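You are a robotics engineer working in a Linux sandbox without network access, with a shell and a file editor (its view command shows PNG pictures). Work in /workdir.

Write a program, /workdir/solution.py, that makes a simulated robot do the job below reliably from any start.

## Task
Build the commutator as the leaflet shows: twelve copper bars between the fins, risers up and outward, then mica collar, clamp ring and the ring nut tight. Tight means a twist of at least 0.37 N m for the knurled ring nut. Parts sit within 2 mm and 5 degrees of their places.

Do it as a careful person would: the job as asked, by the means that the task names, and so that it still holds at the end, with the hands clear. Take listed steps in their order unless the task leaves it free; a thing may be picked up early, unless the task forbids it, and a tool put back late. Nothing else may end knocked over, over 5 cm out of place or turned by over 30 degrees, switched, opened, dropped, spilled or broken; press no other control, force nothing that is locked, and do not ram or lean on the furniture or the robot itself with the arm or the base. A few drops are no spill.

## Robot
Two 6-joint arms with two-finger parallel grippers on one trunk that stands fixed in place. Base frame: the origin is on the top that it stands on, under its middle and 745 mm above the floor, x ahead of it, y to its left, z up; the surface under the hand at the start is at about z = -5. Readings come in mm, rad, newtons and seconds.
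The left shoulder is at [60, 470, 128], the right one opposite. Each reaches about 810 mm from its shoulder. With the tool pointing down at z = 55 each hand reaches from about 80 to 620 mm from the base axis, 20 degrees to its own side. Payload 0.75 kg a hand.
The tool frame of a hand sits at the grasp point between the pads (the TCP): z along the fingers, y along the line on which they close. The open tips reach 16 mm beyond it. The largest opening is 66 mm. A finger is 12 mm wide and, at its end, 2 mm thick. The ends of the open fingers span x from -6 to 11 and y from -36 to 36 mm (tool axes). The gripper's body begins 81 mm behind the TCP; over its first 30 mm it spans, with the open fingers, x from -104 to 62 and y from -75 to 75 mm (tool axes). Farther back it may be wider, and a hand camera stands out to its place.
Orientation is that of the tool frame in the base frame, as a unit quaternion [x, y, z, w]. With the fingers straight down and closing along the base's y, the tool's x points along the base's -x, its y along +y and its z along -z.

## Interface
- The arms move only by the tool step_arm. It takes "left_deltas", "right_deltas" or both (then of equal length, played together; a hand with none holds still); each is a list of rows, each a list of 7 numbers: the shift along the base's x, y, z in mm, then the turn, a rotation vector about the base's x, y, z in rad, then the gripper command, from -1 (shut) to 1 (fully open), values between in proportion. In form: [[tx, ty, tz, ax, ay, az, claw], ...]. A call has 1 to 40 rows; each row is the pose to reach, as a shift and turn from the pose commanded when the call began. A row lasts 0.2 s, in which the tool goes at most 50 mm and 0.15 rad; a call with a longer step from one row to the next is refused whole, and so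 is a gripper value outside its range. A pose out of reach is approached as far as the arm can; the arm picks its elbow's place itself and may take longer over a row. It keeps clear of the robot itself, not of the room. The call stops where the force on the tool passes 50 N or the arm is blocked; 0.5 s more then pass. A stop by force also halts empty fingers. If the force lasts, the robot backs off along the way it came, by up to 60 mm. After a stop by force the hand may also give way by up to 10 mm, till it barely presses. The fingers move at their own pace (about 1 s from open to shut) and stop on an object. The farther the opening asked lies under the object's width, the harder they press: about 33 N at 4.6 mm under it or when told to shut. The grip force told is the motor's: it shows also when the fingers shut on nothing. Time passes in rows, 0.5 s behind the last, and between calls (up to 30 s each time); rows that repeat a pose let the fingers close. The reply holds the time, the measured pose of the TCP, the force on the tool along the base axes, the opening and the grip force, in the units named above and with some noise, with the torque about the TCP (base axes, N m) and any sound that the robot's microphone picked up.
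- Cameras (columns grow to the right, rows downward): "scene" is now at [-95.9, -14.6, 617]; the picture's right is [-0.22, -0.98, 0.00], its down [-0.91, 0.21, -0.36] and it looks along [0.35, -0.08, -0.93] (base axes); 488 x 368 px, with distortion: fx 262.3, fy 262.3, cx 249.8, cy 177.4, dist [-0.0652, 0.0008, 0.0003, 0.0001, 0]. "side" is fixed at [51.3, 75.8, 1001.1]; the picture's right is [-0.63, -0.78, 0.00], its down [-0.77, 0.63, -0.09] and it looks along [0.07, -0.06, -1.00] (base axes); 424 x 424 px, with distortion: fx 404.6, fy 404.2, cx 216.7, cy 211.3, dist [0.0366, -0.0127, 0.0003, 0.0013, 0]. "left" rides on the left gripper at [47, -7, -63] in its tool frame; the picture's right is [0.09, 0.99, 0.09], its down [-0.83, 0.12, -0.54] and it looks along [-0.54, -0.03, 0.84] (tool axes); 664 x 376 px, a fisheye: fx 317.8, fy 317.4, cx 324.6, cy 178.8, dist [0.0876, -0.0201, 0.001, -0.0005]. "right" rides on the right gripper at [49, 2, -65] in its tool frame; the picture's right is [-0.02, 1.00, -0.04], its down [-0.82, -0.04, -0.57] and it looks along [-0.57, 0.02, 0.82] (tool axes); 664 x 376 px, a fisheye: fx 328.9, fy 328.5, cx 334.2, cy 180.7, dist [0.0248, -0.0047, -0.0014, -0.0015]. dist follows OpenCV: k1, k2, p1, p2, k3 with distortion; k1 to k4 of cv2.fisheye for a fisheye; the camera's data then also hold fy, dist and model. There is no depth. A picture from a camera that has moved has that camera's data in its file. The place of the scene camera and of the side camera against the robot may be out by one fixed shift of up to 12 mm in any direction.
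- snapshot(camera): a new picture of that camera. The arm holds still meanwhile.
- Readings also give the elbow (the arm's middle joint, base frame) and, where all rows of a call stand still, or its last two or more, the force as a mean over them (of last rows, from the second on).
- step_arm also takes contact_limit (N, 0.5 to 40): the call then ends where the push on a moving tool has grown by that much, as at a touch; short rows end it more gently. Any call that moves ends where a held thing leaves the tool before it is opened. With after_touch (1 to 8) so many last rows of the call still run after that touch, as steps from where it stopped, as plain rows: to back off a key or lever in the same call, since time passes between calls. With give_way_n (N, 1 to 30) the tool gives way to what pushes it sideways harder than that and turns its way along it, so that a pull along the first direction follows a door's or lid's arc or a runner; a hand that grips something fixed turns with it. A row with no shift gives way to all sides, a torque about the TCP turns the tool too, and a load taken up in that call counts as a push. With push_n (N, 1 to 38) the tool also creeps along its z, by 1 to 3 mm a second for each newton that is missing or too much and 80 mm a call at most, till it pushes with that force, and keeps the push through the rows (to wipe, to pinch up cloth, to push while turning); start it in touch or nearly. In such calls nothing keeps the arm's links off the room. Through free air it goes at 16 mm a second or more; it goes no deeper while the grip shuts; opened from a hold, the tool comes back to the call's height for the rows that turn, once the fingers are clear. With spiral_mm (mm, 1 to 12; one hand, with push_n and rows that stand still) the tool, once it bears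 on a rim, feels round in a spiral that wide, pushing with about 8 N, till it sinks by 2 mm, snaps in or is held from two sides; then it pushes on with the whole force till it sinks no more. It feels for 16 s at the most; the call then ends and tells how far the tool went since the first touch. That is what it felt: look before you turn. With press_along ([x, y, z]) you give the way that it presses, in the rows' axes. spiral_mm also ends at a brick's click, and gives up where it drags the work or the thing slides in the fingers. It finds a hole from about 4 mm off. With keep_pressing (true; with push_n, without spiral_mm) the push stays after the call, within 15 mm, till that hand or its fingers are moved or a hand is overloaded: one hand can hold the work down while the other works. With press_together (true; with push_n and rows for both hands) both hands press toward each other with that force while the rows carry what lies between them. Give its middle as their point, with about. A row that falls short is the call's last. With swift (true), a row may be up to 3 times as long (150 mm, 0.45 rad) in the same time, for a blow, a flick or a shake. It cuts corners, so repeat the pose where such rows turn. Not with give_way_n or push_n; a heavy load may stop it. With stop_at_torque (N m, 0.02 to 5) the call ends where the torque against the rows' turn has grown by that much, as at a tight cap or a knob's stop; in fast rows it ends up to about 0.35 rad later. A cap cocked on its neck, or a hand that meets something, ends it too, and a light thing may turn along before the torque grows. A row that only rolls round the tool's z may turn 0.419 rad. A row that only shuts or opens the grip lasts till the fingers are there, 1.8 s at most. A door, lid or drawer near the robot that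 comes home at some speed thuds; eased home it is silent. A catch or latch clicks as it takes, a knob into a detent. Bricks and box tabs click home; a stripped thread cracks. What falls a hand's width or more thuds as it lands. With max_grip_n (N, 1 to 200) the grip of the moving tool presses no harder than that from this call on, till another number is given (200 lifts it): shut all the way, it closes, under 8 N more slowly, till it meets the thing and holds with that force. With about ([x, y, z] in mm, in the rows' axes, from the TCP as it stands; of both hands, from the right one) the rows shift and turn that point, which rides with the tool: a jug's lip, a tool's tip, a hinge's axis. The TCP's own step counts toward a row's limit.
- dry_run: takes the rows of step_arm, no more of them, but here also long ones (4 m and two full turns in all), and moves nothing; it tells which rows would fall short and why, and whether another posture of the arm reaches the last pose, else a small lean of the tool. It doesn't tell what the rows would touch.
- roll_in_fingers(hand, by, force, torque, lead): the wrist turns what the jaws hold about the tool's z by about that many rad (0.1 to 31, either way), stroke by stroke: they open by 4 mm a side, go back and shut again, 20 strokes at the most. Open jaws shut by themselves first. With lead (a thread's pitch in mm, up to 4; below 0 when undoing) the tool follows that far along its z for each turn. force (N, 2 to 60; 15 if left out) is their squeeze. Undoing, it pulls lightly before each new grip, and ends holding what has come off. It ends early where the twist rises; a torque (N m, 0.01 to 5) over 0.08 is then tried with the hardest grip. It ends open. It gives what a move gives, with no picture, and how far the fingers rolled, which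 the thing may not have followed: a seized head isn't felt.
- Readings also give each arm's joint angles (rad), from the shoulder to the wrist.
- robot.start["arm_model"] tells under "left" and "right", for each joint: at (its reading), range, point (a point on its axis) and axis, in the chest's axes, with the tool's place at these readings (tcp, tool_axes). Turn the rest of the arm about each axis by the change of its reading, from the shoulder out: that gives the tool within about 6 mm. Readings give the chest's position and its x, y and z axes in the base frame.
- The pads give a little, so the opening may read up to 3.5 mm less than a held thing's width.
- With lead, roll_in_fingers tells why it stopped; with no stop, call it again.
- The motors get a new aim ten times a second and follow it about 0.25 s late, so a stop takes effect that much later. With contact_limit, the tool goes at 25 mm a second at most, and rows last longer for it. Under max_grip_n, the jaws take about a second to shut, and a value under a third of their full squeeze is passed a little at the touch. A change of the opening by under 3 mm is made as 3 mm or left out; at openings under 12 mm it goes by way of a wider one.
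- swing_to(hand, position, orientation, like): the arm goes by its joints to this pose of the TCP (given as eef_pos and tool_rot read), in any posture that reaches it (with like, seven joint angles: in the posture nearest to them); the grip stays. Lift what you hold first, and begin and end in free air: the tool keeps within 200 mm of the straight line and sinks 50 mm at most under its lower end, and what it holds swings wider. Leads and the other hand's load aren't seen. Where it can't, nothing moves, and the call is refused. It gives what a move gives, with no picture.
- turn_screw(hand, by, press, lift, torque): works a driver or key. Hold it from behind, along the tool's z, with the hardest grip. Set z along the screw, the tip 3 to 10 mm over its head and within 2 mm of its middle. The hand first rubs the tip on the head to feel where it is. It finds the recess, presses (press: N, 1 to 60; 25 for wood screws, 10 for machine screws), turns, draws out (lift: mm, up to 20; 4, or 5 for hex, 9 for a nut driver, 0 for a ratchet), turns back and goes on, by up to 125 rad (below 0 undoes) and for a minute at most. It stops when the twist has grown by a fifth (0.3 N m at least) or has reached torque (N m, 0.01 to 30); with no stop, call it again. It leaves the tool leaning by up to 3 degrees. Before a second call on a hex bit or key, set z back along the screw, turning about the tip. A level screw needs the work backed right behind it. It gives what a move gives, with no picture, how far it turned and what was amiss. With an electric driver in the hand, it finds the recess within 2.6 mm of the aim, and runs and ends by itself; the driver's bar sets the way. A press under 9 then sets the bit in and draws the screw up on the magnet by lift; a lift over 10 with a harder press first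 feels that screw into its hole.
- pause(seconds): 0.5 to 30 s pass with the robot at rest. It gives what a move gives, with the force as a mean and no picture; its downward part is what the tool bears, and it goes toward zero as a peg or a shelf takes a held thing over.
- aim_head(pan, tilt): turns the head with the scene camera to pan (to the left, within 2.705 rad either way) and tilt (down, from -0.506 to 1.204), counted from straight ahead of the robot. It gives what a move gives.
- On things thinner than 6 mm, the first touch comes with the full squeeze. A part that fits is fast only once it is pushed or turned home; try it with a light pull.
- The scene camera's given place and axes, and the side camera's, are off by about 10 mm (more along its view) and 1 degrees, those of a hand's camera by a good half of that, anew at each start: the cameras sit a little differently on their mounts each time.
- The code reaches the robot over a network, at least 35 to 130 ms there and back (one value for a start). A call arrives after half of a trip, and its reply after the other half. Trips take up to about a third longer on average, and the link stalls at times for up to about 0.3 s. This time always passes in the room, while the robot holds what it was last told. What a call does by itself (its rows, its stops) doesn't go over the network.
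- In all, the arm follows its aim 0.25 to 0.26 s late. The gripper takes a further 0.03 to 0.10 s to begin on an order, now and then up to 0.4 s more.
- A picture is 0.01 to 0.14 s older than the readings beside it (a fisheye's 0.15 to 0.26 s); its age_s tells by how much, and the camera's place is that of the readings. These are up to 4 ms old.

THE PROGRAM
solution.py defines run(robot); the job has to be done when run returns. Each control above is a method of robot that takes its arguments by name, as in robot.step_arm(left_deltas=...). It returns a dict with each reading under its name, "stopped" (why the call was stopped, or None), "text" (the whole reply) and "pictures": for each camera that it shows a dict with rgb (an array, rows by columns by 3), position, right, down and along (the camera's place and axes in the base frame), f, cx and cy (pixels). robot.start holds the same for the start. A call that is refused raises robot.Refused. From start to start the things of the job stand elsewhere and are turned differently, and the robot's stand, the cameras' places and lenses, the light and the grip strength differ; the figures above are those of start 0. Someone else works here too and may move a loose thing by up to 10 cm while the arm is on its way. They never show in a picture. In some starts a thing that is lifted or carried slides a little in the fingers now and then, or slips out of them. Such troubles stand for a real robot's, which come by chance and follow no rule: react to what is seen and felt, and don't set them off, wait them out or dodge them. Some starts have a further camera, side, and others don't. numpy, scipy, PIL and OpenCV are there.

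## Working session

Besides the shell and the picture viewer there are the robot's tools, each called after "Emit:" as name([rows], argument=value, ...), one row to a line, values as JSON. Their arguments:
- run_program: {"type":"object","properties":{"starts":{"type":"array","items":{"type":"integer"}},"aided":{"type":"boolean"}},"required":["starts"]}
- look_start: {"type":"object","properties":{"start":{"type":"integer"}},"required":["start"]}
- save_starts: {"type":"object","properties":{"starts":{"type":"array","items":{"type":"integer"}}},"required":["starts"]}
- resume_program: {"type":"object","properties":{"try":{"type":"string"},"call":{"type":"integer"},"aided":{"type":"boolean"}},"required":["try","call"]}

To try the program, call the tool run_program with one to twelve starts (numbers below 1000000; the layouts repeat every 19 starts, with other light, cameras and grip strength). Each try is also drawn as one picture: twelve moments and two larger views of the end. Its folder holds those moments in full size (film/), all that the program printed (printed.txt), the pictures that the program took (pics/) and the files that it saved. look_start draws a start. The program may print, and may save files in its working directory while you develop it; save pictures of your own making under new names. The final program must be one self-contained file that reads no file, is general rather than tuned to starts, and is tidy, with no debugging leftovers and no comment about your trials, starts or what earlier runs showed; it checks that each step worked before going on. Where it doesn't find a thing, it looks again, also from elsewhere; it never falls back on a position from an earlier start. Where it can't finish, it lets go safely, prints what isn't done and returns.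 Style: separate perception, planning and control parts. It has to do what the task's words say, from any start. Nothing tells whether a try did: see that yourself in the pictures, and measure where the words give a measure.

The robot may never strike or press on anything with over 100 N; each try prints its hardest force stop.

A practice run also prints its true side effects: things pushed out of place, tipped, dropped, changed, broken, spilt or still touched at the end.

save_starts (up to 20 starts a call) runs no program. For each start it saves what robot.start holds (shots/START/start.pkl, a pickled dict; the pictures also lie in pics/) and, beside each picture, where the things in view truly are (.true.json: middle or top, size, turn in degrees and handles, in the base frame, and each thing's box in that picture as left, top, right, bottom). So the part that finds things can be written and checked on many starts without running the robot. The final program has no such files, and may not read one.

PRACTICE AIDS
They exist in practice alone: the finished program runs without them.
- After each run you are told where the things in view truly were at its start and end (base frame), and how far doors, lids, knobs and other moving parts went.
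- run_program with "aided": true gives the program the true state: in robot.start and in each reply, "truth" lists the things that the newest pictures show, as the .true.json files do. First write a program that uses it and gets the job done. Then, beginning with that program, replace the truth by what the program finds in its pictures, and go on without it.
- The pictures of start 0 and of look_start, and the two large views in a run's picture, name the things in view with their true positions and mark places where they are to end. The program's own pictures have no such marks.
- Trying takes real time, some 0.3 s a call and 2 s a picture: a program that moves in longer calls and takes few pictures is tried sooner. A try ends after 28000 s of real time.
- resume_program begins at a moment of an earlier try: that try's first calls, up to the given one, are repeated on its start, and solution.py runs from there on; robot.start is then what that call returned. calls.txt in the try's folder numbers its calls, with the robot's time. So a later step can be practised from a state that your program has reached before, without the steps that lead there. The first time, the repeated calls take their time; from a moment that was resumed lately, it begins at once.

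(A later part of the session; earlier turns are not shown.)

```bash
cd /workdir && cat src/k_control.py src/i_plan.py
```

```text
# ======================================================================================
# Control
# ======================================================================================


class Trouble(Exception):
    """A step did not work."""


class Lag:
    """Learns how far beyond its goal a soft arm must be aimed, for friction, its weight and its load.

    The gains: an offset of the aim (6), each joint's friction (6), the shoulder's friction under
    weight (1), the weight that each joint is short of bearing (6), and the share of the load (1).
    """

    COMPLIANCE = np.array([1.3, 0.5, 0.33, 1.5, 1.4, 4.0]) * DEG
    SCATTER = np.array([0.55] * 3 + [0.13 * DEG] * 3)
    DRIFT = np.r_[[0.7] * 3, [0.12 * DEG] * 3, np.zeros(14)]

    def __init__(self, linkage):
        self.linkage = linkage
        self.gains = np.r_[np.zeros(6), np.array([0.25, 0.35, 0.45, 0.12, 0.22, 0.35, 0.8]) * DEG, np.full(6, 5.0), 1]
        self.doubt = np.diag(np.r_[np.zeros(6), np.full(6, 0.1 * DEG), 0.3 * DEG, np.full(6, 1.5), 0.25] ** 2)
        self.restart()

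    def restart(self):
        self.gains[:6] = self.doubt[:6] = self.doubt[:, :6] = 0
        self.doubt += np.diag((4 * self.DRIFT) ** 2)

    def effects(self, joints, directions, load):
        """The tool's pose, its Jacobian, and its twist for a unit of each gain."""
        tool, points, axes = self.linkage.chain(joints)
        jacobian = np.c_[np.cross(axes, tool[:3, 3] - points), axes].T
        levers = np.cross(axes, apply(tool, 0.6 * self.linkage.wrist) - points)[:, 2] / 1000
        offset = np.eye(6)
        offset[3:, 3:] = tool[:3, :3]
        friction, sag = jacobian * directions, jacobian * self.COMPLIANCE
        return tool, jacobian, np.c_[offset, friction, friction[:, 1] * abs(levers[1]), sag * levers,
                                     sag @ jacobian[2] * load / 1000]

    def aim(self, joints, directions, load):
        tool, _, effects = self.effects(joints, directions, load)
        return moved(tool, effects @ self.gains)

    def learn(self, joints, directions, load, reached):
        tool, jacobian, effects = self.effects(joints, directions, load)
        idle = jacobian * (1 - np.abs(directions)) * 0.5 * DEG
        spread = self.doubt @ effects.T
        gain = spread @ np.linalg.inv(effects @ spread + np.diag(self.SCATTER ** 2) + idle @ idle.T)
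        self.gains += gain @ difference(tool, reached)
        self.doubt -= gain @ spread.T

    def travel(self, angle):
        self.doubt += np.diag(self.DRIFT ** 2) * (0.05 + min(angle, 2))


class Arm:
    """Moves one arm to true poses: the readings corrected by the joints' calibrated offsets."""

    ROWS = 22
    ROLL = 2.6

    def __init__(self, robot, side):
        self.robot, self.side = robot, side
        chest = pose(np.transpose(robot.start["chest axes"]), robot.start["chest position"])
        self.linkage = Linkage(robot.start["arm_model"][side], chest)
        self.outward = np.sign(self.linkage.shoulder[1])
        self.lag = Lag(self.linkage)
        self.offsets, self.mount = np.zeros(6), None
        self.load = 0.0
        self.read(robot.start)
        self.opening = self.gap
        self.command = self.lag.aim(self.joints, np.zeros(6), self.load)

    def read(self, reply):
        self.reading = pose(Rotation.from_quat(reply[self.side + "_tool_rot"]).as_matrix(), reply[self.side + "_eef_pos"])
        self.joints = self.linkage.solve(self.reading)
        self.gap = reply[self.side + "_finger_gap"]
        self.torque = np.array(reply[self.side + "_torque"])

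    @property
    def tool(self):
        return self.linkage.forward(self.joints + self.offsets)

    def joints_for(self, tool):
        return self.linkage.solve(tool) - self.offsets

    def play(self, aims, **options):
        """Sends the aims as rows; raises Trouble where the robot stops short of them."""
        claw = float(np.clip(2 * self.opening / Fingers.OPEN - 1, -1, 1))
        for part in np.array_split(np.array(aims), (len(aims) - 1) // self.ROWS + 1):
            rows = [difference(aim, self.command).tolist() + [claw] for aim in part]
            reply = self.robot.step_arm(**{self.side + "_deltas": rows}, **options)
            self.read(reply)
            if reply["stopped"] or "out of reach" in reply["text"]:
                self.lag.restart()
                self.command = self.lag.aim(self.joints, np.zeros(6), self.load)
                raise Trouble(reply["stopped"] or "a pose is out of reach")
            self.command = part[-1]

    def move(self, *goals, step=40.0, touching=False):
        """Goes through the goals in straight lines. Returns the twist that is left to the last one."""
        path = [self.joints]
        for goal in goals:
            path += self.linkage.line(path[-1], self.joints_for(goal), step, 0.12)
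        directions = np.clip(np.diff(path, axis=0) / (0.03 * DEG), -1, 1)
        aims = [self.lag.aim(joints, way, self.load) for joints, way in zip(path[1:], directions)]
        self.play(aims + aims[-1:] * 2)
        self.lag.travel(length(path[-1] - path[0]))
        if not touching:
            self.lag.learn(path[-1], directions[-1], self.load, self.reading)
        return difference(goals[-1], self.tool)

    def settle(self, *goals, within=1.5, step=20.0, tries=3):
        """Moves through free air until the tool has come to rest close to the last goal."""
        for _ in range(tries):
            left = self.move(*goals, step=step)
            if length(left[:3]) < within and length(left[3:]) < within * DEG:
                break
            goals = goals[-1:]
        return left

    def relax(self):
        """Stops pushing on what the hand touches."""
        self.play([self.lag.aim(self.joints, np.zeros(6), self.load)] * 2)

    def roll(self, angle, pitch, step=0.04, **options):
        """Turns what the pads hold about its axis, following its thread."""
        count = int(abs(angle) / step) + 1
        pads = self.command @ shift(*Fingers.PAD)
        aims = [pads @ turn(Z, part) @ shift(*Z * pitch * part / (2 * np.pi) - Fingers.PAD)
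                for part in angle * np.arange(1, count + 1) / count]
        self.play(aims + aims[-1:] * 2, **options)

    def picture(self):
        return self.robot.snapshot(camera=self.side)["pictures"][self.side]

    def grip(self, opening, force=200):
        self.opening = opening
        self.play([self.command] * 6, max_grip_n=force)


# ======================================================================================
# Planning: grips, and which arm takes what where
# ======================================================================================


def grips(kind, scale, tilts=(0, -15, 15, -30, 30)):
    """(cost, pose of the tool in the part's frame). A bar is held between its step and its riser's end."""
    if kind is Bar:
        middle = shift(scale * (Bar.STEP + Bar.RISER) / 2, 0, scale * Bar.HEIGHT - 5)
        holds = [middle @ turn(Z, side * np.pi / 2) for side in (-1, 1)]
    else:
        holds = [shift(z=scale * kind.HEIGHT - (4 if kind is Nut else 8))]
    return [((tilt / 25) ** 2, hold @ turn(Y, tilt * DEG) @ DOWN @ shift(*-Fingers.PAD))
            for hold in holds for tilt in tilts]


def width(kind, scale):
    return scale * (Bar.RISER - Bar.STEP if kind is Bar else 2 * kind.NECK)


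def turnings(kind, place):
    """The poses that come to the same thing for this kind of part."""
    return [place] if kind is Bar else [place @ turn(Z, angle) for angle in np.arange(16) * np.pi / 8]


class Plan:
    """The arm takes the part, turned by spin, with the grip, and brings it to the seat."""

    def __init__(self, cost, arm, part, spin, grip, seat):
        self.cost, self.arm, self.part, self.spin, self.grip, self.seat = cost, arm, part, spin, grip, seat


class Planner:
    IMPOSSIBLE = 1e4
    MAST, MAST_BERTH = 30.0, 180.0
    FAR_SIDE = 440.0

    def __init__(self, arms, head):
        self.arms, self.mast = arms, unit(np.array(head))

    @staticmethod
    def lookout(arm, x, y, yaw=90, tilt=0):
        """A high pose on the arm's own side; at a yaw of 90 degrees its camera looks toward the other side."""
        return shift(x, y * arm.outward, 200) @ turn(Z, -arm.outward * yaw * DEG) @ DOWN @ turn(Y, tilt * DEG)

    def parking(self, arm):
        return self.lookout(arm, 250, 390)

    def survey(self, arm, again):
        """Poses from which the hand's camera sees the arm's half of the table."""
        if again:
            return [self.lookout(arm, x, y, yaw, 10) for x, y, yaw in (
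                (330, 380, 0), (300, 240, 20), (300, 90, 40), (220, 30, 130), (330, 130, 180), (180, 180, 30),
                (200, 240, 170), (340, 340, 150), (260, 330, -70))]
        return [self.lookout(arm, x, y, 90, 15 if y > 300 else 0) for x, y in (
            (200, 370), (160, 250), (170, 130), (200, 10), (330, 10), (330, 130), (340, 250), (360, 370))]

    def hub_views(self, arm, hub):
        views = []
        for roll, side in ((0, 0), (-100, 15), (100, -15)):
            way = unit((hub[:3, 3] - arm.linkage.shoulder) * [1, 1, 0])
            facing = turn(Z, np.arctan2(way[1], way[0]))
            views.append(shift(*hub[:3, 3] + 120 * Z) @ facing @ turn(Y, -18 * DEG) @ turn(X, side * DEG)
                         @ turn(Z, roll * DEG) @ shift(-15) @ DOWN)
        return views

    def strain(self, arm, tool, opening, obstacles):
        """How awkward a pose is: near the arm's limits, or close to the things round it."""
        joints = arm.joints_for(tool)
        slack = min(arm.linkage.slack(tool), arm.linkage.slack(shift(z=70) @ tool))
        spare = np.minimum(joints - arm.linkage.limits[:, 0], arm.linkage.limits[:, 1] - joints).min()
        if slack < 6 or spare < 0.15:
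            return self.IMPOSSIBLE
        hand = apply(tool, Fingers.bulk(opening))
        gaps = np.maximum(length(hand[:, None, :2] - obstacles[:, :2]) - obstacles[:, 2], hand[:, 2:] - obstacles[:, 3])
        from_mast = length(np.cross(hand, self.mast)).min() - self.MAST
        margins = np.array([slack / 30, spare / 0.4, gaps.min(initial=99) / 8, from_mast / 25])
        return 5 * (np.minimum(margins - 1, 0) ** 2).sum() + (max(hand[:, 0].max() - self.FAR_SIDE, 0) / 100) ** 2

    def easiest(self, arm, kind, place, grip, opening, obstacles):
        return min(((self.strain(arm, turned @ grip, opening, obstacles) + 0.02 * arm.joints_for(turned @ grip)[5] ** 2,
                     turned) for turned in turnings(kind, place)), key=lambda option: option[0])

    def choose(self, scene, kind, busy):
        """The next part and seat, out of the best pairing of all of them. The busy arm goes on if it can."""
        parts, seats = [part for part in scene.loose if part.kind is kind], scene.seats(kind)
        opening, plans = width(kind, scene.scale) + 16, {}
        for arm, (cost, grip) in itertools.product(self.arms, grips(kind, scene.scale)):
            picks = [self.easiest(arm, kind, part.place, grip, opening, scene.obstacles(part)) for part in parts]
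            puts = [self.easiest(arm, kind, seat, grip, opening, np.zeros((0, 4))) for seat in seats]
            for (i, (taking, place)), (j, (putting, seat)) in itertools.product(enumerate(picks), enumerate(puts)):
                way = length(seat[:3, 3] - place[:3, 3]) + length(place[:3, 3] - arm.linkage.shoulder)
                plan = Plan(cost + taking + putting + way / 100, arm, parts[i], inverse(parts[i].place) @ place, grip, seat)
                plans[i, j] = min(plans.get((i, j), plan), plan, key=lambda option: option.cost)
        costs = np.array([[plans[i, j].cost for j in range(len(seats))] for i in range(len(parts))])
        paired = [plans[pair] for pair in zip(*linear_sum_assignment(costs))]
        return min(paired, key=lambda plan: plan.cost + 20 * (plan.arm is not busy))

    def route(self, start, goal, obstacles, hang, radius):
        """Waypoints up, across and down. hang and radius: the room that the hand's load needs under the tool."""
        ends = np.array([start[:2, 3], goal[:2, 3]])
        wide = ends * np.maximum(self.MAST_BERTH / length(ends), 1)[:, None]
        corners = [ends[0], *wide, ends[1]]
        track = np.vstack([np.linspace(a, b, 30) for a, b in zip(corners, corners[1:])])
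        under = (length(track[:, None] - obstacles[:, :2]) < obstacles[:, 2] + radius).any(0)
        clear = obstacles[under, 3].max(initial=0) + hang
        points = [pose(frame[:3, :3], [*corner, max(clear, frame[2, 3])])
                  for frame, corner in zip((start, start, goal, goal), corners)]
        points = [start, *points, goal]
        return [b for a, b in zip(points, points[1:]) if length(difference(a, b)) > 0.01] or [goal]
```

```bash
cd /workdir && cat src/a_geometry.py src/b_shapes.py src/c_parts.py
```

```text
"""Builds the commutator: twelve bars, the mica collar, the clamp ring and the ring nut.

Lengths are in mm, angles in rad, and a pose is a 4 x 4 matrix.
"""
import itertools

import cv2
import numpy as np
from scipy.optimize import least_squares, linear_sum_assignment
from scipy.spatial import ConvexHull
from scipy.spatial.transform import Rotation

# ======================================================================================
# Geometry
# ======================================================================================

DEG = np.pi / 180
X, Y, Z = np.eye(3)
DOWN = np.diag([-1.0, 1.0, -1.0, 1.0])


def pose(rotation=None, position=(0, 0, 0)):
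    result = np.eye(4)
    if rotation is not None:
        result[:3, :3] = rotation
    result[:3, 3] = position
    return result


def shift(x=0.0, y=0.0, z=0.0):
    return pose(position=(x, y, z))


def rotation(vector):
    return cv2.Rodrigues(np.asarray(vector, float))[0]


def turn(axis, angle):
    return pose(rotation(axis * angle))


def rotation_vector(matrix):
    return Rotation.from_matrix(matrix[:3, :3]).as_rotvec()


def inverse(frame):
    return pose(frame[:3, :3].T, -frame[:3, :3].T @ frame[:3, 3])


def apply(frame, points):
    return np.asarray(points, float) @ frame[:3, :3].T + frame[:3, 3]


def moved(frame, twist):
    """The frame shifted by twist[:3] and turned about its own origin by twist[3:]."""
    return pose(rotation(twist[3:6]) @ frame[:3, :3], frame[:3, 3] + twist[:3])


def difference(goal, frame):
    """The twist that moves frame to goal."""
    return np.r_[goal[:3, 3] - frame[:3, 3], rotation_vector(goal[:3, :3] @ frame[:3, :3].T)]


def heading(frame):
    return np.arctan2(frame[1, 0], frame[0, 0])


def lean(frame):
    return np.arccos(np.clip(frame[2, 2], -1, 1))


def upright(frame):
    return shift(*frame[:3, 3]) @ turn(Z, heading(frame))


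def wrapped(angle, period=2 * np.pi):
    return (angle + period / 2) % period - period / 2


def length(vectors):
    return np.linalg.norm(vectors, axis=-1)


def unit(vectors):
    return vectors / np.maximum(length(vectors)[..., None], 1e-12)


def swing(axis, a, b):
    """The turn about the axis that takes a toward b."""
    return np.arctan2(axis @ np.cross(a, b), a @ b - (axis @ a) * (axis @ b))


# ======================================================================================
# Perception: shapes
# ======================================================================================


class Shape:
    """The edges that a thing shows, and the solids with which it hides what is behind it."""

    def __init__(self, spacing=1.5):
        self.spacing = spacing
        self.points = np.zeros((0, 3))
        self.tangents = np.zeros((0, 3))
        self.weights = np.zeros(0)
        self.walls = []
        self.hulls = []
        self.tubes = []

    def add(self, points, tangents, weight):
        self.points = np.vstack([self.points, points])
        self.tangents = np.vstack([self.tangents, np.broadcast_to(tangents, points.shape)])
        self.weights = np.r_[self.weights, np.full(len(points), weight)]

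    def count(self, extent):
        return max(2, int(round(extent / self.spacing)))

    def line(self, *corners, weight=1.0):
        for a, b in zip(np.array(corners[:-1], float), np.array(corners[1:], float)):
            n = self.count(length(b - a))
            self.add(a + np.outer((np.arange(n) + 0.75) / (n + 0.5), b - a), unit(b - a), weight)

    def circle(self, radius, z, weight=1.0, centre=(0, 0), start=0.0, span=2 * np.pi):
        n = self.count(radius * span)
        angles = start + span * (np.arange(n) + 0.5) / n
        c, s = np.cos(angles), np.sin(angles)
        points = np.c_[centre[0] + radius * c, centre[1] + radius * s, np.full(n, z)]
        self.add(points, np.c_[-s, c, 0 * c], weight)

    def wall(self, radius, z0, z1):
        n = self.count(z1 - z0)
        self.walls.append((radius, z0 + (z1 - z0) * (np.arange(n) + 0.5) / n))

    def hull(self, corners):
        self.hulls.append(np.unique(ConvexHull(corners).equations.round(5), axis=0))

    def tube(self, inner, outer, z0, z1):
        self.tubes.append((inner, outer, z0, z1))

    def scaled(self, factor):
        result = Shape(self.spacing * factor)
        result.points, result.tangents, result.weights = self.points * factor, self.tangents, self.weights
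        result.walls = [(radius * factor, heights * factor) for radius, heights in self.walls]
        result.hulls = [planes * [1, 1, 1, factor] for planes in self.hulls]
        result.tubes = [np.multiply(tube, factor) for tube in self.tubes]
        return result

    def outline(self, eye):
        """Points, tangents and weights of all edges, with the round walls' limbs as seen from eye."""
        points, tangents, weights = [self.points], [self.tangents], [self.weights]
        distance, bearing = np.hypot(*eye[:2]), np.arctan2(eye[1], eye[0])
        for (radius, heights), side in itertools.product(self.walls, (-1, 1)):
            angle = bearing + side * np.arccos(min(radius / distance, 1))
            points.append(np.outer(heights, Z) + [radius * np.cos(angle), radius * np.sin(angle), 0])
            tangents.append(np.tile(Z, (len(heights), 1)))
            weights.append(np.full(len(heights), float(distance > 1.2 * radius)))
        return np.vstack(points), np.vstack(tangents), np.concatenate(weights)

    def hides(self, eye, points, margin=-0.2):
        """Which points lie behind the solids, grown by margin, as seen from eye."""
        hidden = np.zeros(len(points), bool)
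        way = eye - points + 1e-9
        for planes in self.hulls:
            height = points @ planes[:, :3].T + planes[:, 3] - margin
            rate = way @ planes[:, :3].T
            crossing = -height / rate
            enter = np.where(rate < 0, crossing, 0).max(1, initial=0)
            leave = np.where(rate > 0, crossing, 1).min(1, initial=1)
            hidden |= enter < leave
        a = (way[:, :2] ** 2).sum(1)
        b = (way[:, :2] * points[:, :2]).sum(1) / a
        c = (points[:, :2] ** 2).sum(1) / a

        def chord(radius):
            half = np.sqrt(np.maximum(b * b - c + radius ** 2 / a, 0))
            return -b - half, -b + half

        for inner, outer, z0, z1 in self.tubes:
            ends = (np.array([[z0 - margin], [z1 + margin]]) - points[:, 2]) / way[:, 2]
            enter, leave = chord(outer + margin)
            enter = np.maximum(np.maximum(enter, ends.min(0)), 0)
            leave = np.minimum(np.minimum(leave, ends.max(0)), 1)
            blocked = enter < leave
            if inner > 0:
                first, last = chord(inner - margin)
                blocked &= (enter < first) | (leave > last)
            hidden |= blocked
        return hidden


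# ======================================================================================
# Perception: the parts at their nominal size
# ======================================================================================


class Hub:
    """Origin on the axis at the floor of the slots, x through the middle of a slot."""

    SLOTS = 12
    CORE, CORE_TOP = 28.05, 33.35
    FIN, FIN_TOP, FIN_HALF = 43.95, 33.65, 0.8
    CUP_IN, CUP_OUT, CUP_TOP = 44.8, 51.55, 14.25
    DISC, SEAM = 50.95, -1.15
    SHAFT, SHAFT_TOP, THREAD_FOOT = 11.6, 75.15, 57.25
    PLATE, PLATE_TOP, PLATE_FOOT, CORNER = 71.4, -10.55, -21.15, 11.8
    TABLE = -23.1
    SEAT = 42.9

    @classmethod
    def turned_parts(cls):
        """What looks the same from all sides."""
        s = Shape(2.0)
        s.circle(cls.CORE, cls.CORE_TOP)
        s.tube(0, cls.CORE, 0, cls.CORE_TOP)
        s.circle(cls.CUP_IN, cls.CUP_TOP)
        s.circle(cls.CUP_OUT, cls.CUP_TOP)
        s.circle(cls.DISC, cls.PLATE_TOP)
        s.circle(cls.DISC, cls.SEAM, weight=0.3)
        s.wall(cls.CUP_OUT, cls.PLATE_TOP, cls.CUP_TOP)
        s.tube(cls.CUP_IN, cls.DISC, -2, cls.CUP_TOP)
        s.tube(0, cls.DISC, cls.PLATE_TOP, -1)
        for z in (cls.CORE_TOP, cls.THREAD_FOOT, cls.SHAFT_TOP):
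            s.circle(cls.SHAFT, z)
        s.wall(cls.SHAFT, cls.CORE_TOP, cls.SHAFT_TOP)
        s.tube(0, cls.SHAFT, 0, cls.SHAFT_TOP)
        return s

    @classmethod
    def shape(cls):
        s = cls.turned_parts()
        for k in range(cls.SLOTS):
            fin = turn(Z, (k + 0.5) * 2 * np.pi / cls.SLOTS)
            faces = (-cls.FIN_HALF, cls.FIN_HALF)
            for y in faces:
                s.line(*apply(fin, [[cls.CORE, y, cls.FIN_TOP], [cls.FIN, y, cls.FIN_TOP], [cls.FIN, y, 6]]))
            s.hull(apply(fin, list(itertools.product((20, cls.FIN), faces, (0, cls.FIN_TOP)))))
        straight, corners = cls.PLATE - cls.CORNER, []
        for k in range(4):
            side = turn(Z, k * np.pi / 2)
            for z in (cls.PLATE_TOP, cls.PLATE_FOOT):
                s.line(*apply(side, [[cls.PLATE, -straight, z], [cls.PLATE, straight, z]]))
                s.circle(cls.CORNER, z, centre=apply(side, [straight, straight, 0]), start=k * np.pi / 2, span=np.pi / 2)
                corners += [apply(side, [straight + cls.CORNER * np.cos(a), straight + cls.CORNER * np.sin(a), z])
                            for a in np.linspace(0, np.pi / 2, 4)]
            s.circle(8.45, cls.PLATE_TOP + 1.3, centre=apply(side, [57.3, 57.3, 0]))
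        s.hull(corners)
        return s


class Bar:
    """Origin at the foot between the outer corners, x along the riser."""

    NAME, COLOUR = "copper bar", "copper"
    HEIGHT, HALF_WIDTH = 48.3, 10.33
    INNER, INNER_HALF = -14.6, 6.55
    STEP, STEP_TOP = -6.4, 34.5
    RISER, RISER_HALF, RISER_FOOT = 11.9, 4.9, 36.7
    RADIUS = 16.0
    POCKET, POCKET_FLOOR = 11.6, 5.8

    @staticmethod
    def body():
        """Points that show the part's colour."""
        return grid((Z, 15, 3), (Y, 4, 4)) + [-3, 0, 30]

    @classmethod
    def shape(cls, sunk=0.0):
        """sunk: how much of the foot is out of sight in a pocket."""
        s = Shape(1.0)
        top, root = cls.HEIGHT, 1.1
        step_half = np.interp(cls.STEP, [cls.INNER, 0], [cls.INNER_HALF, cls.HALF_WIDTH])
        for side in (-1, 1):
            outer, inner, step, riser = side * np.array([cls.HALF_WIDTH, cls.INNER_HALF, step_half, cls.RISER_HALF])
            s.line([cls.STEP, 0, top], [cls.STEP, step, top], [0, outer, top], [root, riser, top],
                   [cls.RISER, riser, top], [cls.RISER, side, top], [5.3, side, top], [5.3, 0, top])
            s.line([0, outer, top], [0, outer, sunk])
            s.line([cls.STEP, step, top], [cls.STEP, step, cls.STEP_TOP], [cls.INNER, inner, cls.STEP_TOP],
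                   [cls.INNER, inner, sunk])
            s.line([cls.INNER, inner, cls.STEP_TOP], [cls.INNER, 0, cls.STEP_TOP])
            s.line([cls.STEP, step, cls.STEP_TOP], [cls.STEP, 0, cls.STEP_TOP], weight=0.5)
            s.line([cls.RISER, riser, top], [cls.RISER, riser, cls.RISER_FOOT], [root, riser, cls.RISER_FOOT])
            s.line([cls.RISER, riser, cls.RISER_FOOT], [cls.RISER, 0, cls.RISER_FOOT])
            s.line([root, riser, top], [root, riser, cls.RISER_FOOT], weight=0.5)
            s.line([cls.RISER, side, top], [cls.RISER, side, 41.7], [cls.RISER, 0, 41.7], weight=0.5)
            if not sunk:
                s.line([1.2, 0, 0], [0, outer, 0], [cls.INNER, inner, 0], [cls.INNER, 0, 0])
        for x, half, z in ((cls.INNER, cls.INNER_HALF, cls.STEP_TOP), (cls.STEP, step_half, top)):
            s.hull([[a, side * b, c] for a, b in ((0, cls.HALF_WIDTH), (x, half)) for side in (-1, 1) for c in (0, z)])
        s.hull(list(itertools.product((-1, cls.RISER), (-cls.RISER_HALF, cls.RISER_HALF), (cls.RISER_FOOT, top))))
        return s


class Round:
    """A part that goes over the shaft. Origin on its axis at its underside."""

    BORE = NECK = HEIGHT = RADIUS = FLANGE_TOP = 0.0

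    @classmethod
    def body(cls):
        """Points that show the part's colour."""
        s = Shape(4.0)
        s.circle((cls.BORE + cls.RADIUS) / 2, cls.FLANGE_TOP or cls.HEIGHT)
        return s.points

    @classmethod
    def shape(cls):
        s = Shape(1.5)
        s.circle(cls.BORE, cls.HEIGHT)
        s.circle(cls.NECK, cls.HEIGHT)
        s.circle(cls.BORE, 0, weight=0.3)
        s.circle(cls.NECK, cls.FLANGE_TOP, weight=0.5)
        s.wall(cls.NECK, cls.FLANGE_TOP, cls.HEIGHT)
        s.tube(cls.BORE, cls.NECK, 0, cls.HEIGHT)
        if cls.FLANGE_TOP:
            s.circle(cls.RADIUS, cls.FLANGE_TOP)
            s.circle(cls.RADIUS, 0)
            s.tube(cls.BORE, cls.RADIUS, 0, cls.FLANGE_TOP)
        return s


class Collar(Round):
    NAME, COLOUR = "mica collar", "amber"
    BORE, NECK, HEIGHT, RADIUS, FLANGE_TOP = 12.35, 15.7, 19.1, 35.3, 1.8
    SEAT = Hub.CORE_TOP


class ClampRing(Round):
    NAME, COLOUR = "clamp ring", "grey"
    BORE, NECK, HEIGHT, RADIUS, FLANGE_TOP = 16.35, 24.0, 23.2, 35.1, 5.3
    SEAT = Collar.SEAT + Collar.FLANGE_TOP


class Nut(Round):
    NAME, COLOUR = "ring nut", "grey"
    PITCH = 1.5
    BORE, NECK, HEIGHT, RADIUS = 12.0, 22.5, 12.5, 22.5
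    SEAT = ClampRing.SEAT + ClampRing.HEIGHT


class Fingers:
    """In the tool's frame."""

    PAD = np.array([3.0, 0.0, 11.0])
    OPEN = 66.0

    @staticmethod
    def shape(gap):
        """The edges that the hand's camera sees."""
        s = Shape(1.2)
        for side in (-1, 1):
            far, near, outer, far_back, near_back, outer_back, recess = [
                np.array([x, side * (gap / 2 + y), z]) for x, y, z in
                ((-1.08, 0, 16), (8.79, 0, 15.9), (8.79, 1.55, 15.9), (-21.4, 5.6, -40), (16.5, 4, -24),
                 (17.5, 20.8, -28), (6.9, 4, -24))]
            s.line(far, near, outer, weight=3)
            s.line(far, far_back)
            s.line(outer, outer_back)
            if gap > 20:
                s.line(near, near_back, weight=0.5)
                s.line(far, recess, weight=0.5)
        return s

    @staticmethod
    def solid(gap):
        s = Shape()
        for side in (-1, 1):
            for sections in ((((-1.1, 8.8), (0, 1.6), 16), ((-31, 25), (8.5, 38), -68)),
                             (((-10, 18), (20, 32), -29), ((-10, 21), (20, 52), -40), ((-30, 25), (20, 70), -80))):
                s.hull([[x, side * (gap / 2 + y), z] for xs, ys, z in sections for x in xs for y in ys])
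        return s

    @staticmethod
    def bulk(gap):
        """Points on the outside of the fingers, the camera and the gripper's body."""
        fingers = [np.linspace([x0, side * (gap / 2 + 2), 16], [x1, side * min(gap / 2 + 48, 75), -81], 12)
                   for x0, x1 in ((-1, -31), (9, 25)) for side in (-1, 1)]
        camera = grid((X, 18, 18), (Y, 20, 20)) + [50, 0, -55]
        return np.vstack(fingers + [camera, grid((X, 83, 41.5), (Y, 75, 37.5)) + [-21, 0, -81]])
```

```bash
cd /workdir && cat src/d_fit.py src/e_look.py src/f_calibration.py
```

```text
# ======================================================================================
# Perception: pictures, and fitting shapes to them
# ======================================================================================


class View:
    """One picture with its lens. Poses of things are given in the camera's frame."""

    BINS = 8
    LEVELS = 4000

    def __init__(self, picture):
        self.focal = np.array([picture["f"], picture.get("fy", picture["f"])])
        self.centre = np.array([picture["cx"], picture["cy"]])
        self.dist = np.asarray(picture.get("dist", np.zeros(5)), float)
        self.fisheye = picture.get("model") == "fisheye"
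        axes = Rotation.from_matrix(np.c_[picture["right"], picture["down"], picture["along"]])
        self.given = pose(axes.as_matrix(), picture["position"])
        rgb = cv2.GaussianBlur(np.asarray(picture["rgb"], np.float32), (0, 0), 0.7)
        self.size = np.array(rgb.shape[1::-1])
        self.tones = np.int16(self.LEVELS * np.log(rgb + 0.5 * np.median(rgb[::4, ::4]) + 10))
        self.clear = np.ones(rgb.shape[:2], np.uint8)
        self._edge_maps = None

    def project(self, points):
        radial = np.maximum(np.hypot(points[:, 0], points[:, 1]), 1e-9)
        angle = np.arctan2(radial, points[:, 2])
        k = self.dist
        if self.fisheye:
            a2 = np.minimum(angle, 1.3) ** 2
            stretch = angle * (1 + a2 * (k[0] + a2 * (k[1] + a2 * (k[2] + a2 * k[3]))))
        else:
            r2 = np.tan(np.minimum(angle, 1.0)) ** 2
            stretch = np.tan(np.minimum(angle, 1.4)) * (1 + r2 * (k[0] + r2 * (k[1] + r2 * k[4])))
        return points[:, :2] * (stretch / radial)[:, None] * self.focal + self.centre

    def rays(self, pixels):
        flat = ((np.asarray(pixels, float) - self.centre) / self.focal).reshape(-1, 1, 2)
        undistort = cv2.fisheye.undistortPoints if self.fisheye else cv2.undistortPoints
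        flat = undistort(flat, np.eye(3), self.dist).reshape(-1, 2)
        return unit(np.c_[flat, np.ones(len(flat))])

    def inside(self, pixels, border=3):
        return np.all((pixels > border) & (pixels < self.size - 1 - border), axis=-1)

    @staticmethod
    def sample(image, pixels):
        pixels = np.asarray(pixels, np.float32)
        return cv2.remap(image, pixels[..., 0], pixels[..., 1], cv2.INTER_LINEAR,
                         borderMode=cv2.BORDER_REPLICATE)

    def unhidden(self, points, blockers):
        """Which points are in the picture and behind none of the (shape, pose, margin) blockers."""
        seen = self.inside(self.project(points)) & (points[:, 2] > 5)
        for shape, frame, margin in blockers:
            back = inverse(frame)
            seen[seen] = ~shape.hides(back[:3, 3], apply(back, points[seen]), margin)
        return seen

    def edges(self, shape, frame, blockers=()):
        """Indices, points, pixels, normals and weights of the edges in sight."""
        eye = inverse(frame)[:3, 3]
        own, tangents, weights = shape.outline(eye)
        index = np.flatnonzero((weights > 0) & ~shape.hides(eye, own))
        index = index[self.unhidden(apply(frame, own[index]), blockers)]
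        points = apply(frame, own[index])
        pixels = self.project(points)
        along = (self.project(points + 0.1 * tangents[index] @ frame[:3, :3].T) - pixels) / 0.1
        crowding = np.minimum(length(along) * shape.spacing / 3, 1)
        return index, points, pixels, unit(along)[:, ::-1] * [1, -1], weights[index] * crowding

    def steps(self, pixels, normals, reach):
        """Offsets and strengths of the colour steps along each normal."""
        offsets = np.arange(-reach - 1.0, reach + 1.1, 0.5)
        line = pixels[:, None] + normals[:, None] * offsets[None, :, None]
        across = (normals[:, ::-1] * [1.2, -1.2])[:, None]
        profile = sum(self.sample(self.tones, line + k * across) / self.LEVELS for k in (-1, 0, 1)) / 3
        slope = length(profile[:, 2:] - profile[:, :-2])
        before, here, after = slope[:, :-2], slope[:, 1:-1], slope[:, 2:]
        peak = (here > before) & (here >= after)
        fine = 0.25 * (after - before) / np.maximum(2 * here - before - after, 1e-9)
        strength = np.where(peak, here ** 2 / (here ** 2 + 0.04 ** 2), 0)
        return offsets[2:-2] + np.where(peak, fine, 0), strength

    def sensitivity(self, points, normals):
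        """Pixels along each normal for a mm of each point's travel along the camera's axes."""
        pixels = self.project(points)
        return np.stack([((self.project(points + 0.01 * axis) - pixels) * normals).sum(1) / 0.01
                         for axis in (X, Y, Z)], 1)

    def edge_maps(self):
        """For each direction, how clearly an edge with that normal runs through each pixel."""
        if self._edge_maps is None:
            smooth = cv2.GaussianBlur(np.float32(self.tones) / self.LEVELS, (0, 0), 0.7)
            gx, gy = (cv2.Sobel(smooth, -1, *order) / 8 for order in ((1, 0), (0, 1)))
            xx, yy, xy = (gx * gx).sum(2), (gy * gy).sum(2), (gx * gy).sum(2)
            self._edge_maps = []
            for angle in np.arange(self.BINS) * 2 * np.pi / self.BINS:
                aligned = np.maximum((xx - yy) * np.cos(angle) + 2 * xy * np.sin(angle), 0)
                edge = (aligned / (xx + yy + 0.03 ** 2)).astype(np.float32) ** 2 * self.clear
                above_clutter = cv2.GaussianBlur(edge, (0, 0), 1.2) - 0.7 * cv2.GaussianBlur(edge, (0, 0), 5)
                self._edge_maps.append(np.int8(np.round(100 * above_clutter)))
        return self._edge_maps


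class Fit:
    """A shape's pose in the camera's frame, the share of its edges that the picture bears out beyond
    chance, how much edge was in sight, and how well each of its own six directions is known."""

    SOUND = 0.3

    def __init__(self, frame, score=0.0, sight=0.0, information=None):
        self.frame, self.score, self.sight = frame, score, sight
        self.information = np.zeros((6, 6)) if information is None else information


def stepped(frame, twist):
    """The frame moved by a twist that is given in its own axes."""
    return frame @ pose(rotation(twist[3:6]), twist[:3])


def attraction(offsets, strength, expected, width):
    """For each edge sample, where the steps near its expected offset pull it, and how firmly."""
    pull = strength * np.exp(-0.5 * ((offsets - expected[:, None]) / width) ** 2)
    total = pull.sum(1)
    return (pull * offsets).sum(1) / np.maximum(total, 1e-9), total / (total + 0.25), pull.max(1)


def refine(view, shape, start, doubt, blockers=(), prior=None, widths=(3.0, 1.5, 0.9)):
    """Draws the shape's edges onto the picture's. doubt: how far off the prior pose may be."""
    prior = start if prior is None else prior
    stiffness = np.diag(1 / np.asarray(doubt, float) ** 2)
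    fit = Fit(start)
    for width in widths:
        frame = fit.frame
        _, points, pixels, normals, weights = view.edges(shape, frame, blockers)
        if len(points) < 12:
            return Fit(start)
        offsets, strength = view.steps(pixels, normals, 9)
        along = view.sensitivity(points, normals) @ frame[:3, :3]
        jacobian = np.c_[along, np.cross(apply(inverse(frame), points), along)]
        back = difference(inverse(frame) @ prior, np.eye(4))
        twist = np.zeros(6)
        for _ in range(10):
            target, firmness, support = attraction(offsets, strength, jacobian @ twist, width)
            weighted = jacobian.T * (weights * firmness / (2 * width) ** 2)
            twist = np.linalg.solve(weighted @ jacobian + stiffness, weighted @ target + stiffness @ back)
        support -= np.mean([attraction(offsets, strength, jacobian @ twist + aside, width)[2]
                            for aside in (-6.5, -4.5, -2.8, 2.8, 4.5, 6.5)], axis=0)
        fit = Fit(stepped(frame, twist), weights @ support / weights.sum(), weights.sum(), weighted @ jacobian)
    return fit


def grid(*spans):
    """All combinations of steps along several (direction, half extent, step) spans."""
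    points = np.zeros((1, 3))
    for direction, extent, step in spans:
        count = int(extent / step)
        points = (points[:, None] + np.outer(np.arange(-count, count + 1) * step, direction)).reshape(-1, 3)
    return points


def sweep(view, shape, frame, travels, blockers=(), samples=160):
    """How well the shape's edges lie on the picture's after each of the travels."""
    _, points, pixels, normals, weights = view.edges(shape, frame, blockers)
    if len(points) < 12:
        return np.zeros(len(travels))
    chosen = np.searchsorted(np.cumsum(weights), (np.arange(samples) + 0.5) / samples * weights.sum())
    chosen, repeats = np.unique(chosen, return_counts=True)
    points, pixels, normals = points[chosen], pixels[chosen], normals[chosen]
    bins = np.round(np.arctan2(normals[:, 1], normals[:, 0]) / np.pi * View.BINS).astype(int) % View.BINS
    rates = np.stack([view.project(points + axis / 2) - view.project(points - axis / 2) for axis in (X, Y, Z)], 1)
    places = travels.astype(np.float32) @ rates.astype(np.float32) + pixels[:, None].astype(np.float32)
    total = np.zeros(len(travels))
    for k in np.unique(bins):
        total += repeats[bins == k] @ cv2.remap(view.edge_maps()[k], places[bins == k], None, cv2.INTER_NEAREST)
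    return total / samples / 100


def locate(view, shape, expected, doubt, blockers=(), keep=4):
    """Finds a shape within about twice the doubt of its expected pose."""
    distance = length(expected[:3, 3])
    ray = expected[:3, 3] / distance
    side = unit(np.cross(ray, Y))
    pixel = distance / view.focal[0]
    radius = length(shape.points[:, :2]).mean()
    spread = 2 * max(doubt[:3])
    step = max(2 * pixel, spread / 30)
    across = grid((side, spread, step), (np.cross(ray, side), spread, step))
    candidates = []
    for spin in grid((Z, min(2 * doubt[5], np.pi), 4 * pixel / radius)):
        for depth in grid((ray, spread, 4 * pixel * distance / radius)):
            frame = shift(*depth) @ expected @ pose(rotation(spin))
            scores = sweep(view, shape, frame, across, blockers)
            strain = (((across + depth) @ expected[:3, :3] / (np.array(doubt[:3]) + 4 * pixel)) ** 2).sum(1)
            scores -= 0.002 * strain
            candidates.append((scores.max(), shift(*across[scores.argmax()]) @ frame))
    starts = [frame for _, frame in sorted(candidates, key=lambda c: -c[0])[:keep]]
    fits = [refine(view, shape, frame, doubt, blockers, expected) for frame in starts]
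    return max(fits, key=lambda fit: fit.score * fit.sight / (fit.sight + 10))


# ======================================================================================
# Perception: finding things in the base frame
# ======================================================================================


class Look(View):
    """A picture from a hand's camera. Things that may stand in the way are (shape, pose) pairs."""

    TILE = 30.0

    def __init__(self, picture, arm):
        super().__init__(picture)
        self.arm, self.joints, self.fingers = arm, arm.joints, Fingers.solid(arm.gap)
        pixels = np.mgrid[2:self.size[0]:4, 2:self.size[1]:4].T
        hidden = self.fingers.hides(arm.mount[:3, 3], apply(arm.mount, 500 * self.rays(pixels)), 1.0)
        self.clear = cv2.resize(np.uint8(~hidden).reshape(pixels.shape[:2]), tuple(self.size))
        tones = np.log(cv2.GaussianBlur(np.asarray(picture["rgb"], np.float32), (0, 0), 0.7) + 12)
        tints = np.diff(tones, axis=2)
        tints -= np.median(tints[self.clear > 0][::16], axis=0)
        masks = {"copper": (tints @ [-2, 1] > 0.25) & (tints[..., 0] < -0.2),
                 "amber": tints.sum(2) < -0.3, "grey": tints.sum(2) > -0.3}
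        self.colours = {name: mask * self.clear for name, mask in masks.items()}

    @property
    def tool(self):
        return self.arm.linkage.forward(self.joints + self.arm.offsets)

    @property
    def camera(self):
        return self.tool @ self.arm.mount

    def blockers(self, things):
        back = inverse(self.camera)
        return [(self.fingers, inverse(self.arm.mount), 0.8)] + [(shape, back @ frame, 0.3) for shape, frame in things]

    def find(self, shape, expected, doubt, things=(), method=locate):
        camera = self.camera
        fit = method(self, shape, inverse(camera) @ expected, doubt, self.blockers(things))
        fit.place = camera @ fit.frame
        return fit

    def share(self, mask, points):
        """For each group of points, the share that falls on a mask."""
        points = apply(inverse(self.camera), points)
        pixels = self.project(points.reshape(-1, 3)).reshape(points.shape[:-1] + (2,))
        return (self.sample(mask, pixels) * self.inside(pixels)).mean(-1)

    def distance(self, points):
        return length(points - self.camera[:3, 3])

    def shows(self, points, share):
        """For each group of points, whether it is near enough and that share of it is in clear view."""
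        return (self.share(self.clear, points) > share) & (self.distance(points[:, 0]) < 420)

    def scan(self, shape, attitudes, tiles):
        """The best (score, pose) of the shape on each level tile, over all its attitudes."""
        back = inverse(self.camera)
        travels = grid((X, self.TILE / 2, 1.5), (Y, self.TILE / 2, 1.5))
        found = []
        for tile in tiles:
            scores = np.array([sweep(self, shape, back @ shift(*tile) @ attitude, travels @ back[:3, :3].T, samples=100)
                               for attitude in attitudes])
            attitude, travel = np.unravel_index(scores.argmax(), scores.shape)
            found.append((scores.max(), shift(*tile + travels[travel]) @ attitudes[attitude]))
        return found


def distinct(candidates, spacing, middle=(0, 0, 0)):
    """The best of the (score, pose) candidates in each neighbourhood, best first."""
    kept = []
    for score, frame in sorted(candidates, key=lambda candidate: -candidate[0]):
        if all(length(apply(frame, middle) - apply(other, middle)) > spacing for _, other in kept):
            kept.append((score, frame))
    return kept


# ======================================================================================
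# Perception: where the hands and their cameras truly are
# ======================================================================================


def root_of(information, floor):
    """Weights for a twist whose doubt is that of a fit plus a floor."""
    covariance = np.linalg.inv(information + 1e-6 * np.eye(6)) + np.diag(np.square(floor))
    return np.linalg.cholesky(np.linalg.inv(covariance)).T


class Calibration:
    """Joint offsets, camera mounts, the hub's place and the parts' size, from all views of the fixed hub."""

    def __init__(self, arms):
        self.arms = arms
        self.hub, self.scale = None, 1.0
        self.fingers = {}
        self.sightings = []

    def see_fingers(self, arm, view):
        doubt = np.array([9, 9, 9, 0.012, 0.012, 0.012])
        fit = locate(view, Fingers.shape(arm.gap), inverse(view.given) @ arm.reading, doubt)
        self.fingers[arm] = fit.frame, root_of(fit.information + np.diag(doubt ** -2), [0.1] * 3 + [0.002] * 3)
        arm.mount = inverse(fit.frame)
        return fit.score

    def spot_hub(self, looks):
        """Searches the looks for the hub; tells whether it was found."""
        tiles = grid((X, 240, Look.TILE), (Y, 300, Look.TILE), (Z, 12, 12)) + [270, 0, 17]
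        turned, candidates = Hub.turned_parts(), []
        for look in looks:
            in_view = tiles[look.shows(tiles[:, None] + turned.points[::20], 0.7)]
            candidates += [(*best, look) for best in distinct(look.scan(turned, [np.eye(4)], in_view), 30)[:1]]
        fits = [look.find(Hub.shape(), place, [7, 7, 7, 0.07, 0.07, 0.4])
                for _, place, look in sorted(candidates, key=lambda candidate: -candidate[0])[:4]]
        fits = [fit for fit in fits if fit.score > Fit.SOUND]
        if fits:
            self.hub = upright(max(fits, key=lambda fit: fit.score).place)
            for look in sorted(looks, key=lambda look: look.distance(self.hub[:3, 3])):
                self.see_hub(look, 16)
        return bool(self.sightings)

    def see_hub(self, look, doubt):
        """Takes in one more view of the hub; tells whether the look shows it."""
        shape = Hub.shape().scaled(self.scale)
        if not look.shows(apply(self.hub, shape.points)[None], 0.5)[0]:
            return False
        fit = look.find(shape, self.hub, [doubt] * 3 + [doubt / 200] * 3)
        if fit.score > Fit.SOUND:
            nominal = pose(fit.frame[:3, :3], fit.frame[:3, 3] / self.scale)
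            self.sightings.append((look.arm, look.joints, nominal, root_of(fit.information, [0.3] * 3 + [0.002] * 3)))
            self.solve()
        return fit.score > Fit.SOUND

    def unpacked(self, values):
        states = {arm: (values[5 + 12 * k:11 + 12 * k], values[11 + 12 * k:17 + 12 * k]) for k, arm in enumerate(self.arms)}
        return shift(*values[:3]) @ turn(Z, values[3]), values[4], states

    def misfits(self, values):
        hub, scale, states = self.unpacked(values)
        terms = [[(scale - 1) / 0.03]]
        for arm, (offsets, twist) in states.items():
            terms += [offsets / (1.5 * DEG), self.fingers[arm][1] @ twist]
        for arm, joints, nominal, weights in self.sightings:
            offsets, twist = states[arm]
            expected = stepped(self.fingers[arm][0], twist) @ inverse(arm.linkage.forward(joints + offsets)) @ hub
            seen = pose(nominal[:3, :3], nominal[:3, 3] * scale)
            terms.append(weights @ difference(inverse(seen) @ expected, np.eye(4)))
        return np.concatenate(terms)

    def solve(self):
        values = np.r_[self.hub[:3, 3], heading(self.hub), self.scale,
                       np.ravel([np.r_[arm.offsets, np.zeros(6)] for arm in self.arms])]
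        values = least_squares(self.misfits, values, loss="soft_l1", f_scale=3, x_scale="jac", ftol=1e-4).x
        self.hub, self.scale, states = self.unpacked(values)
        for arm, (offsets, twist) in states.items():
            arm.offsets, arm.mount = offsets, inverse(stepped(self.fingers[arm][0], twist))
```

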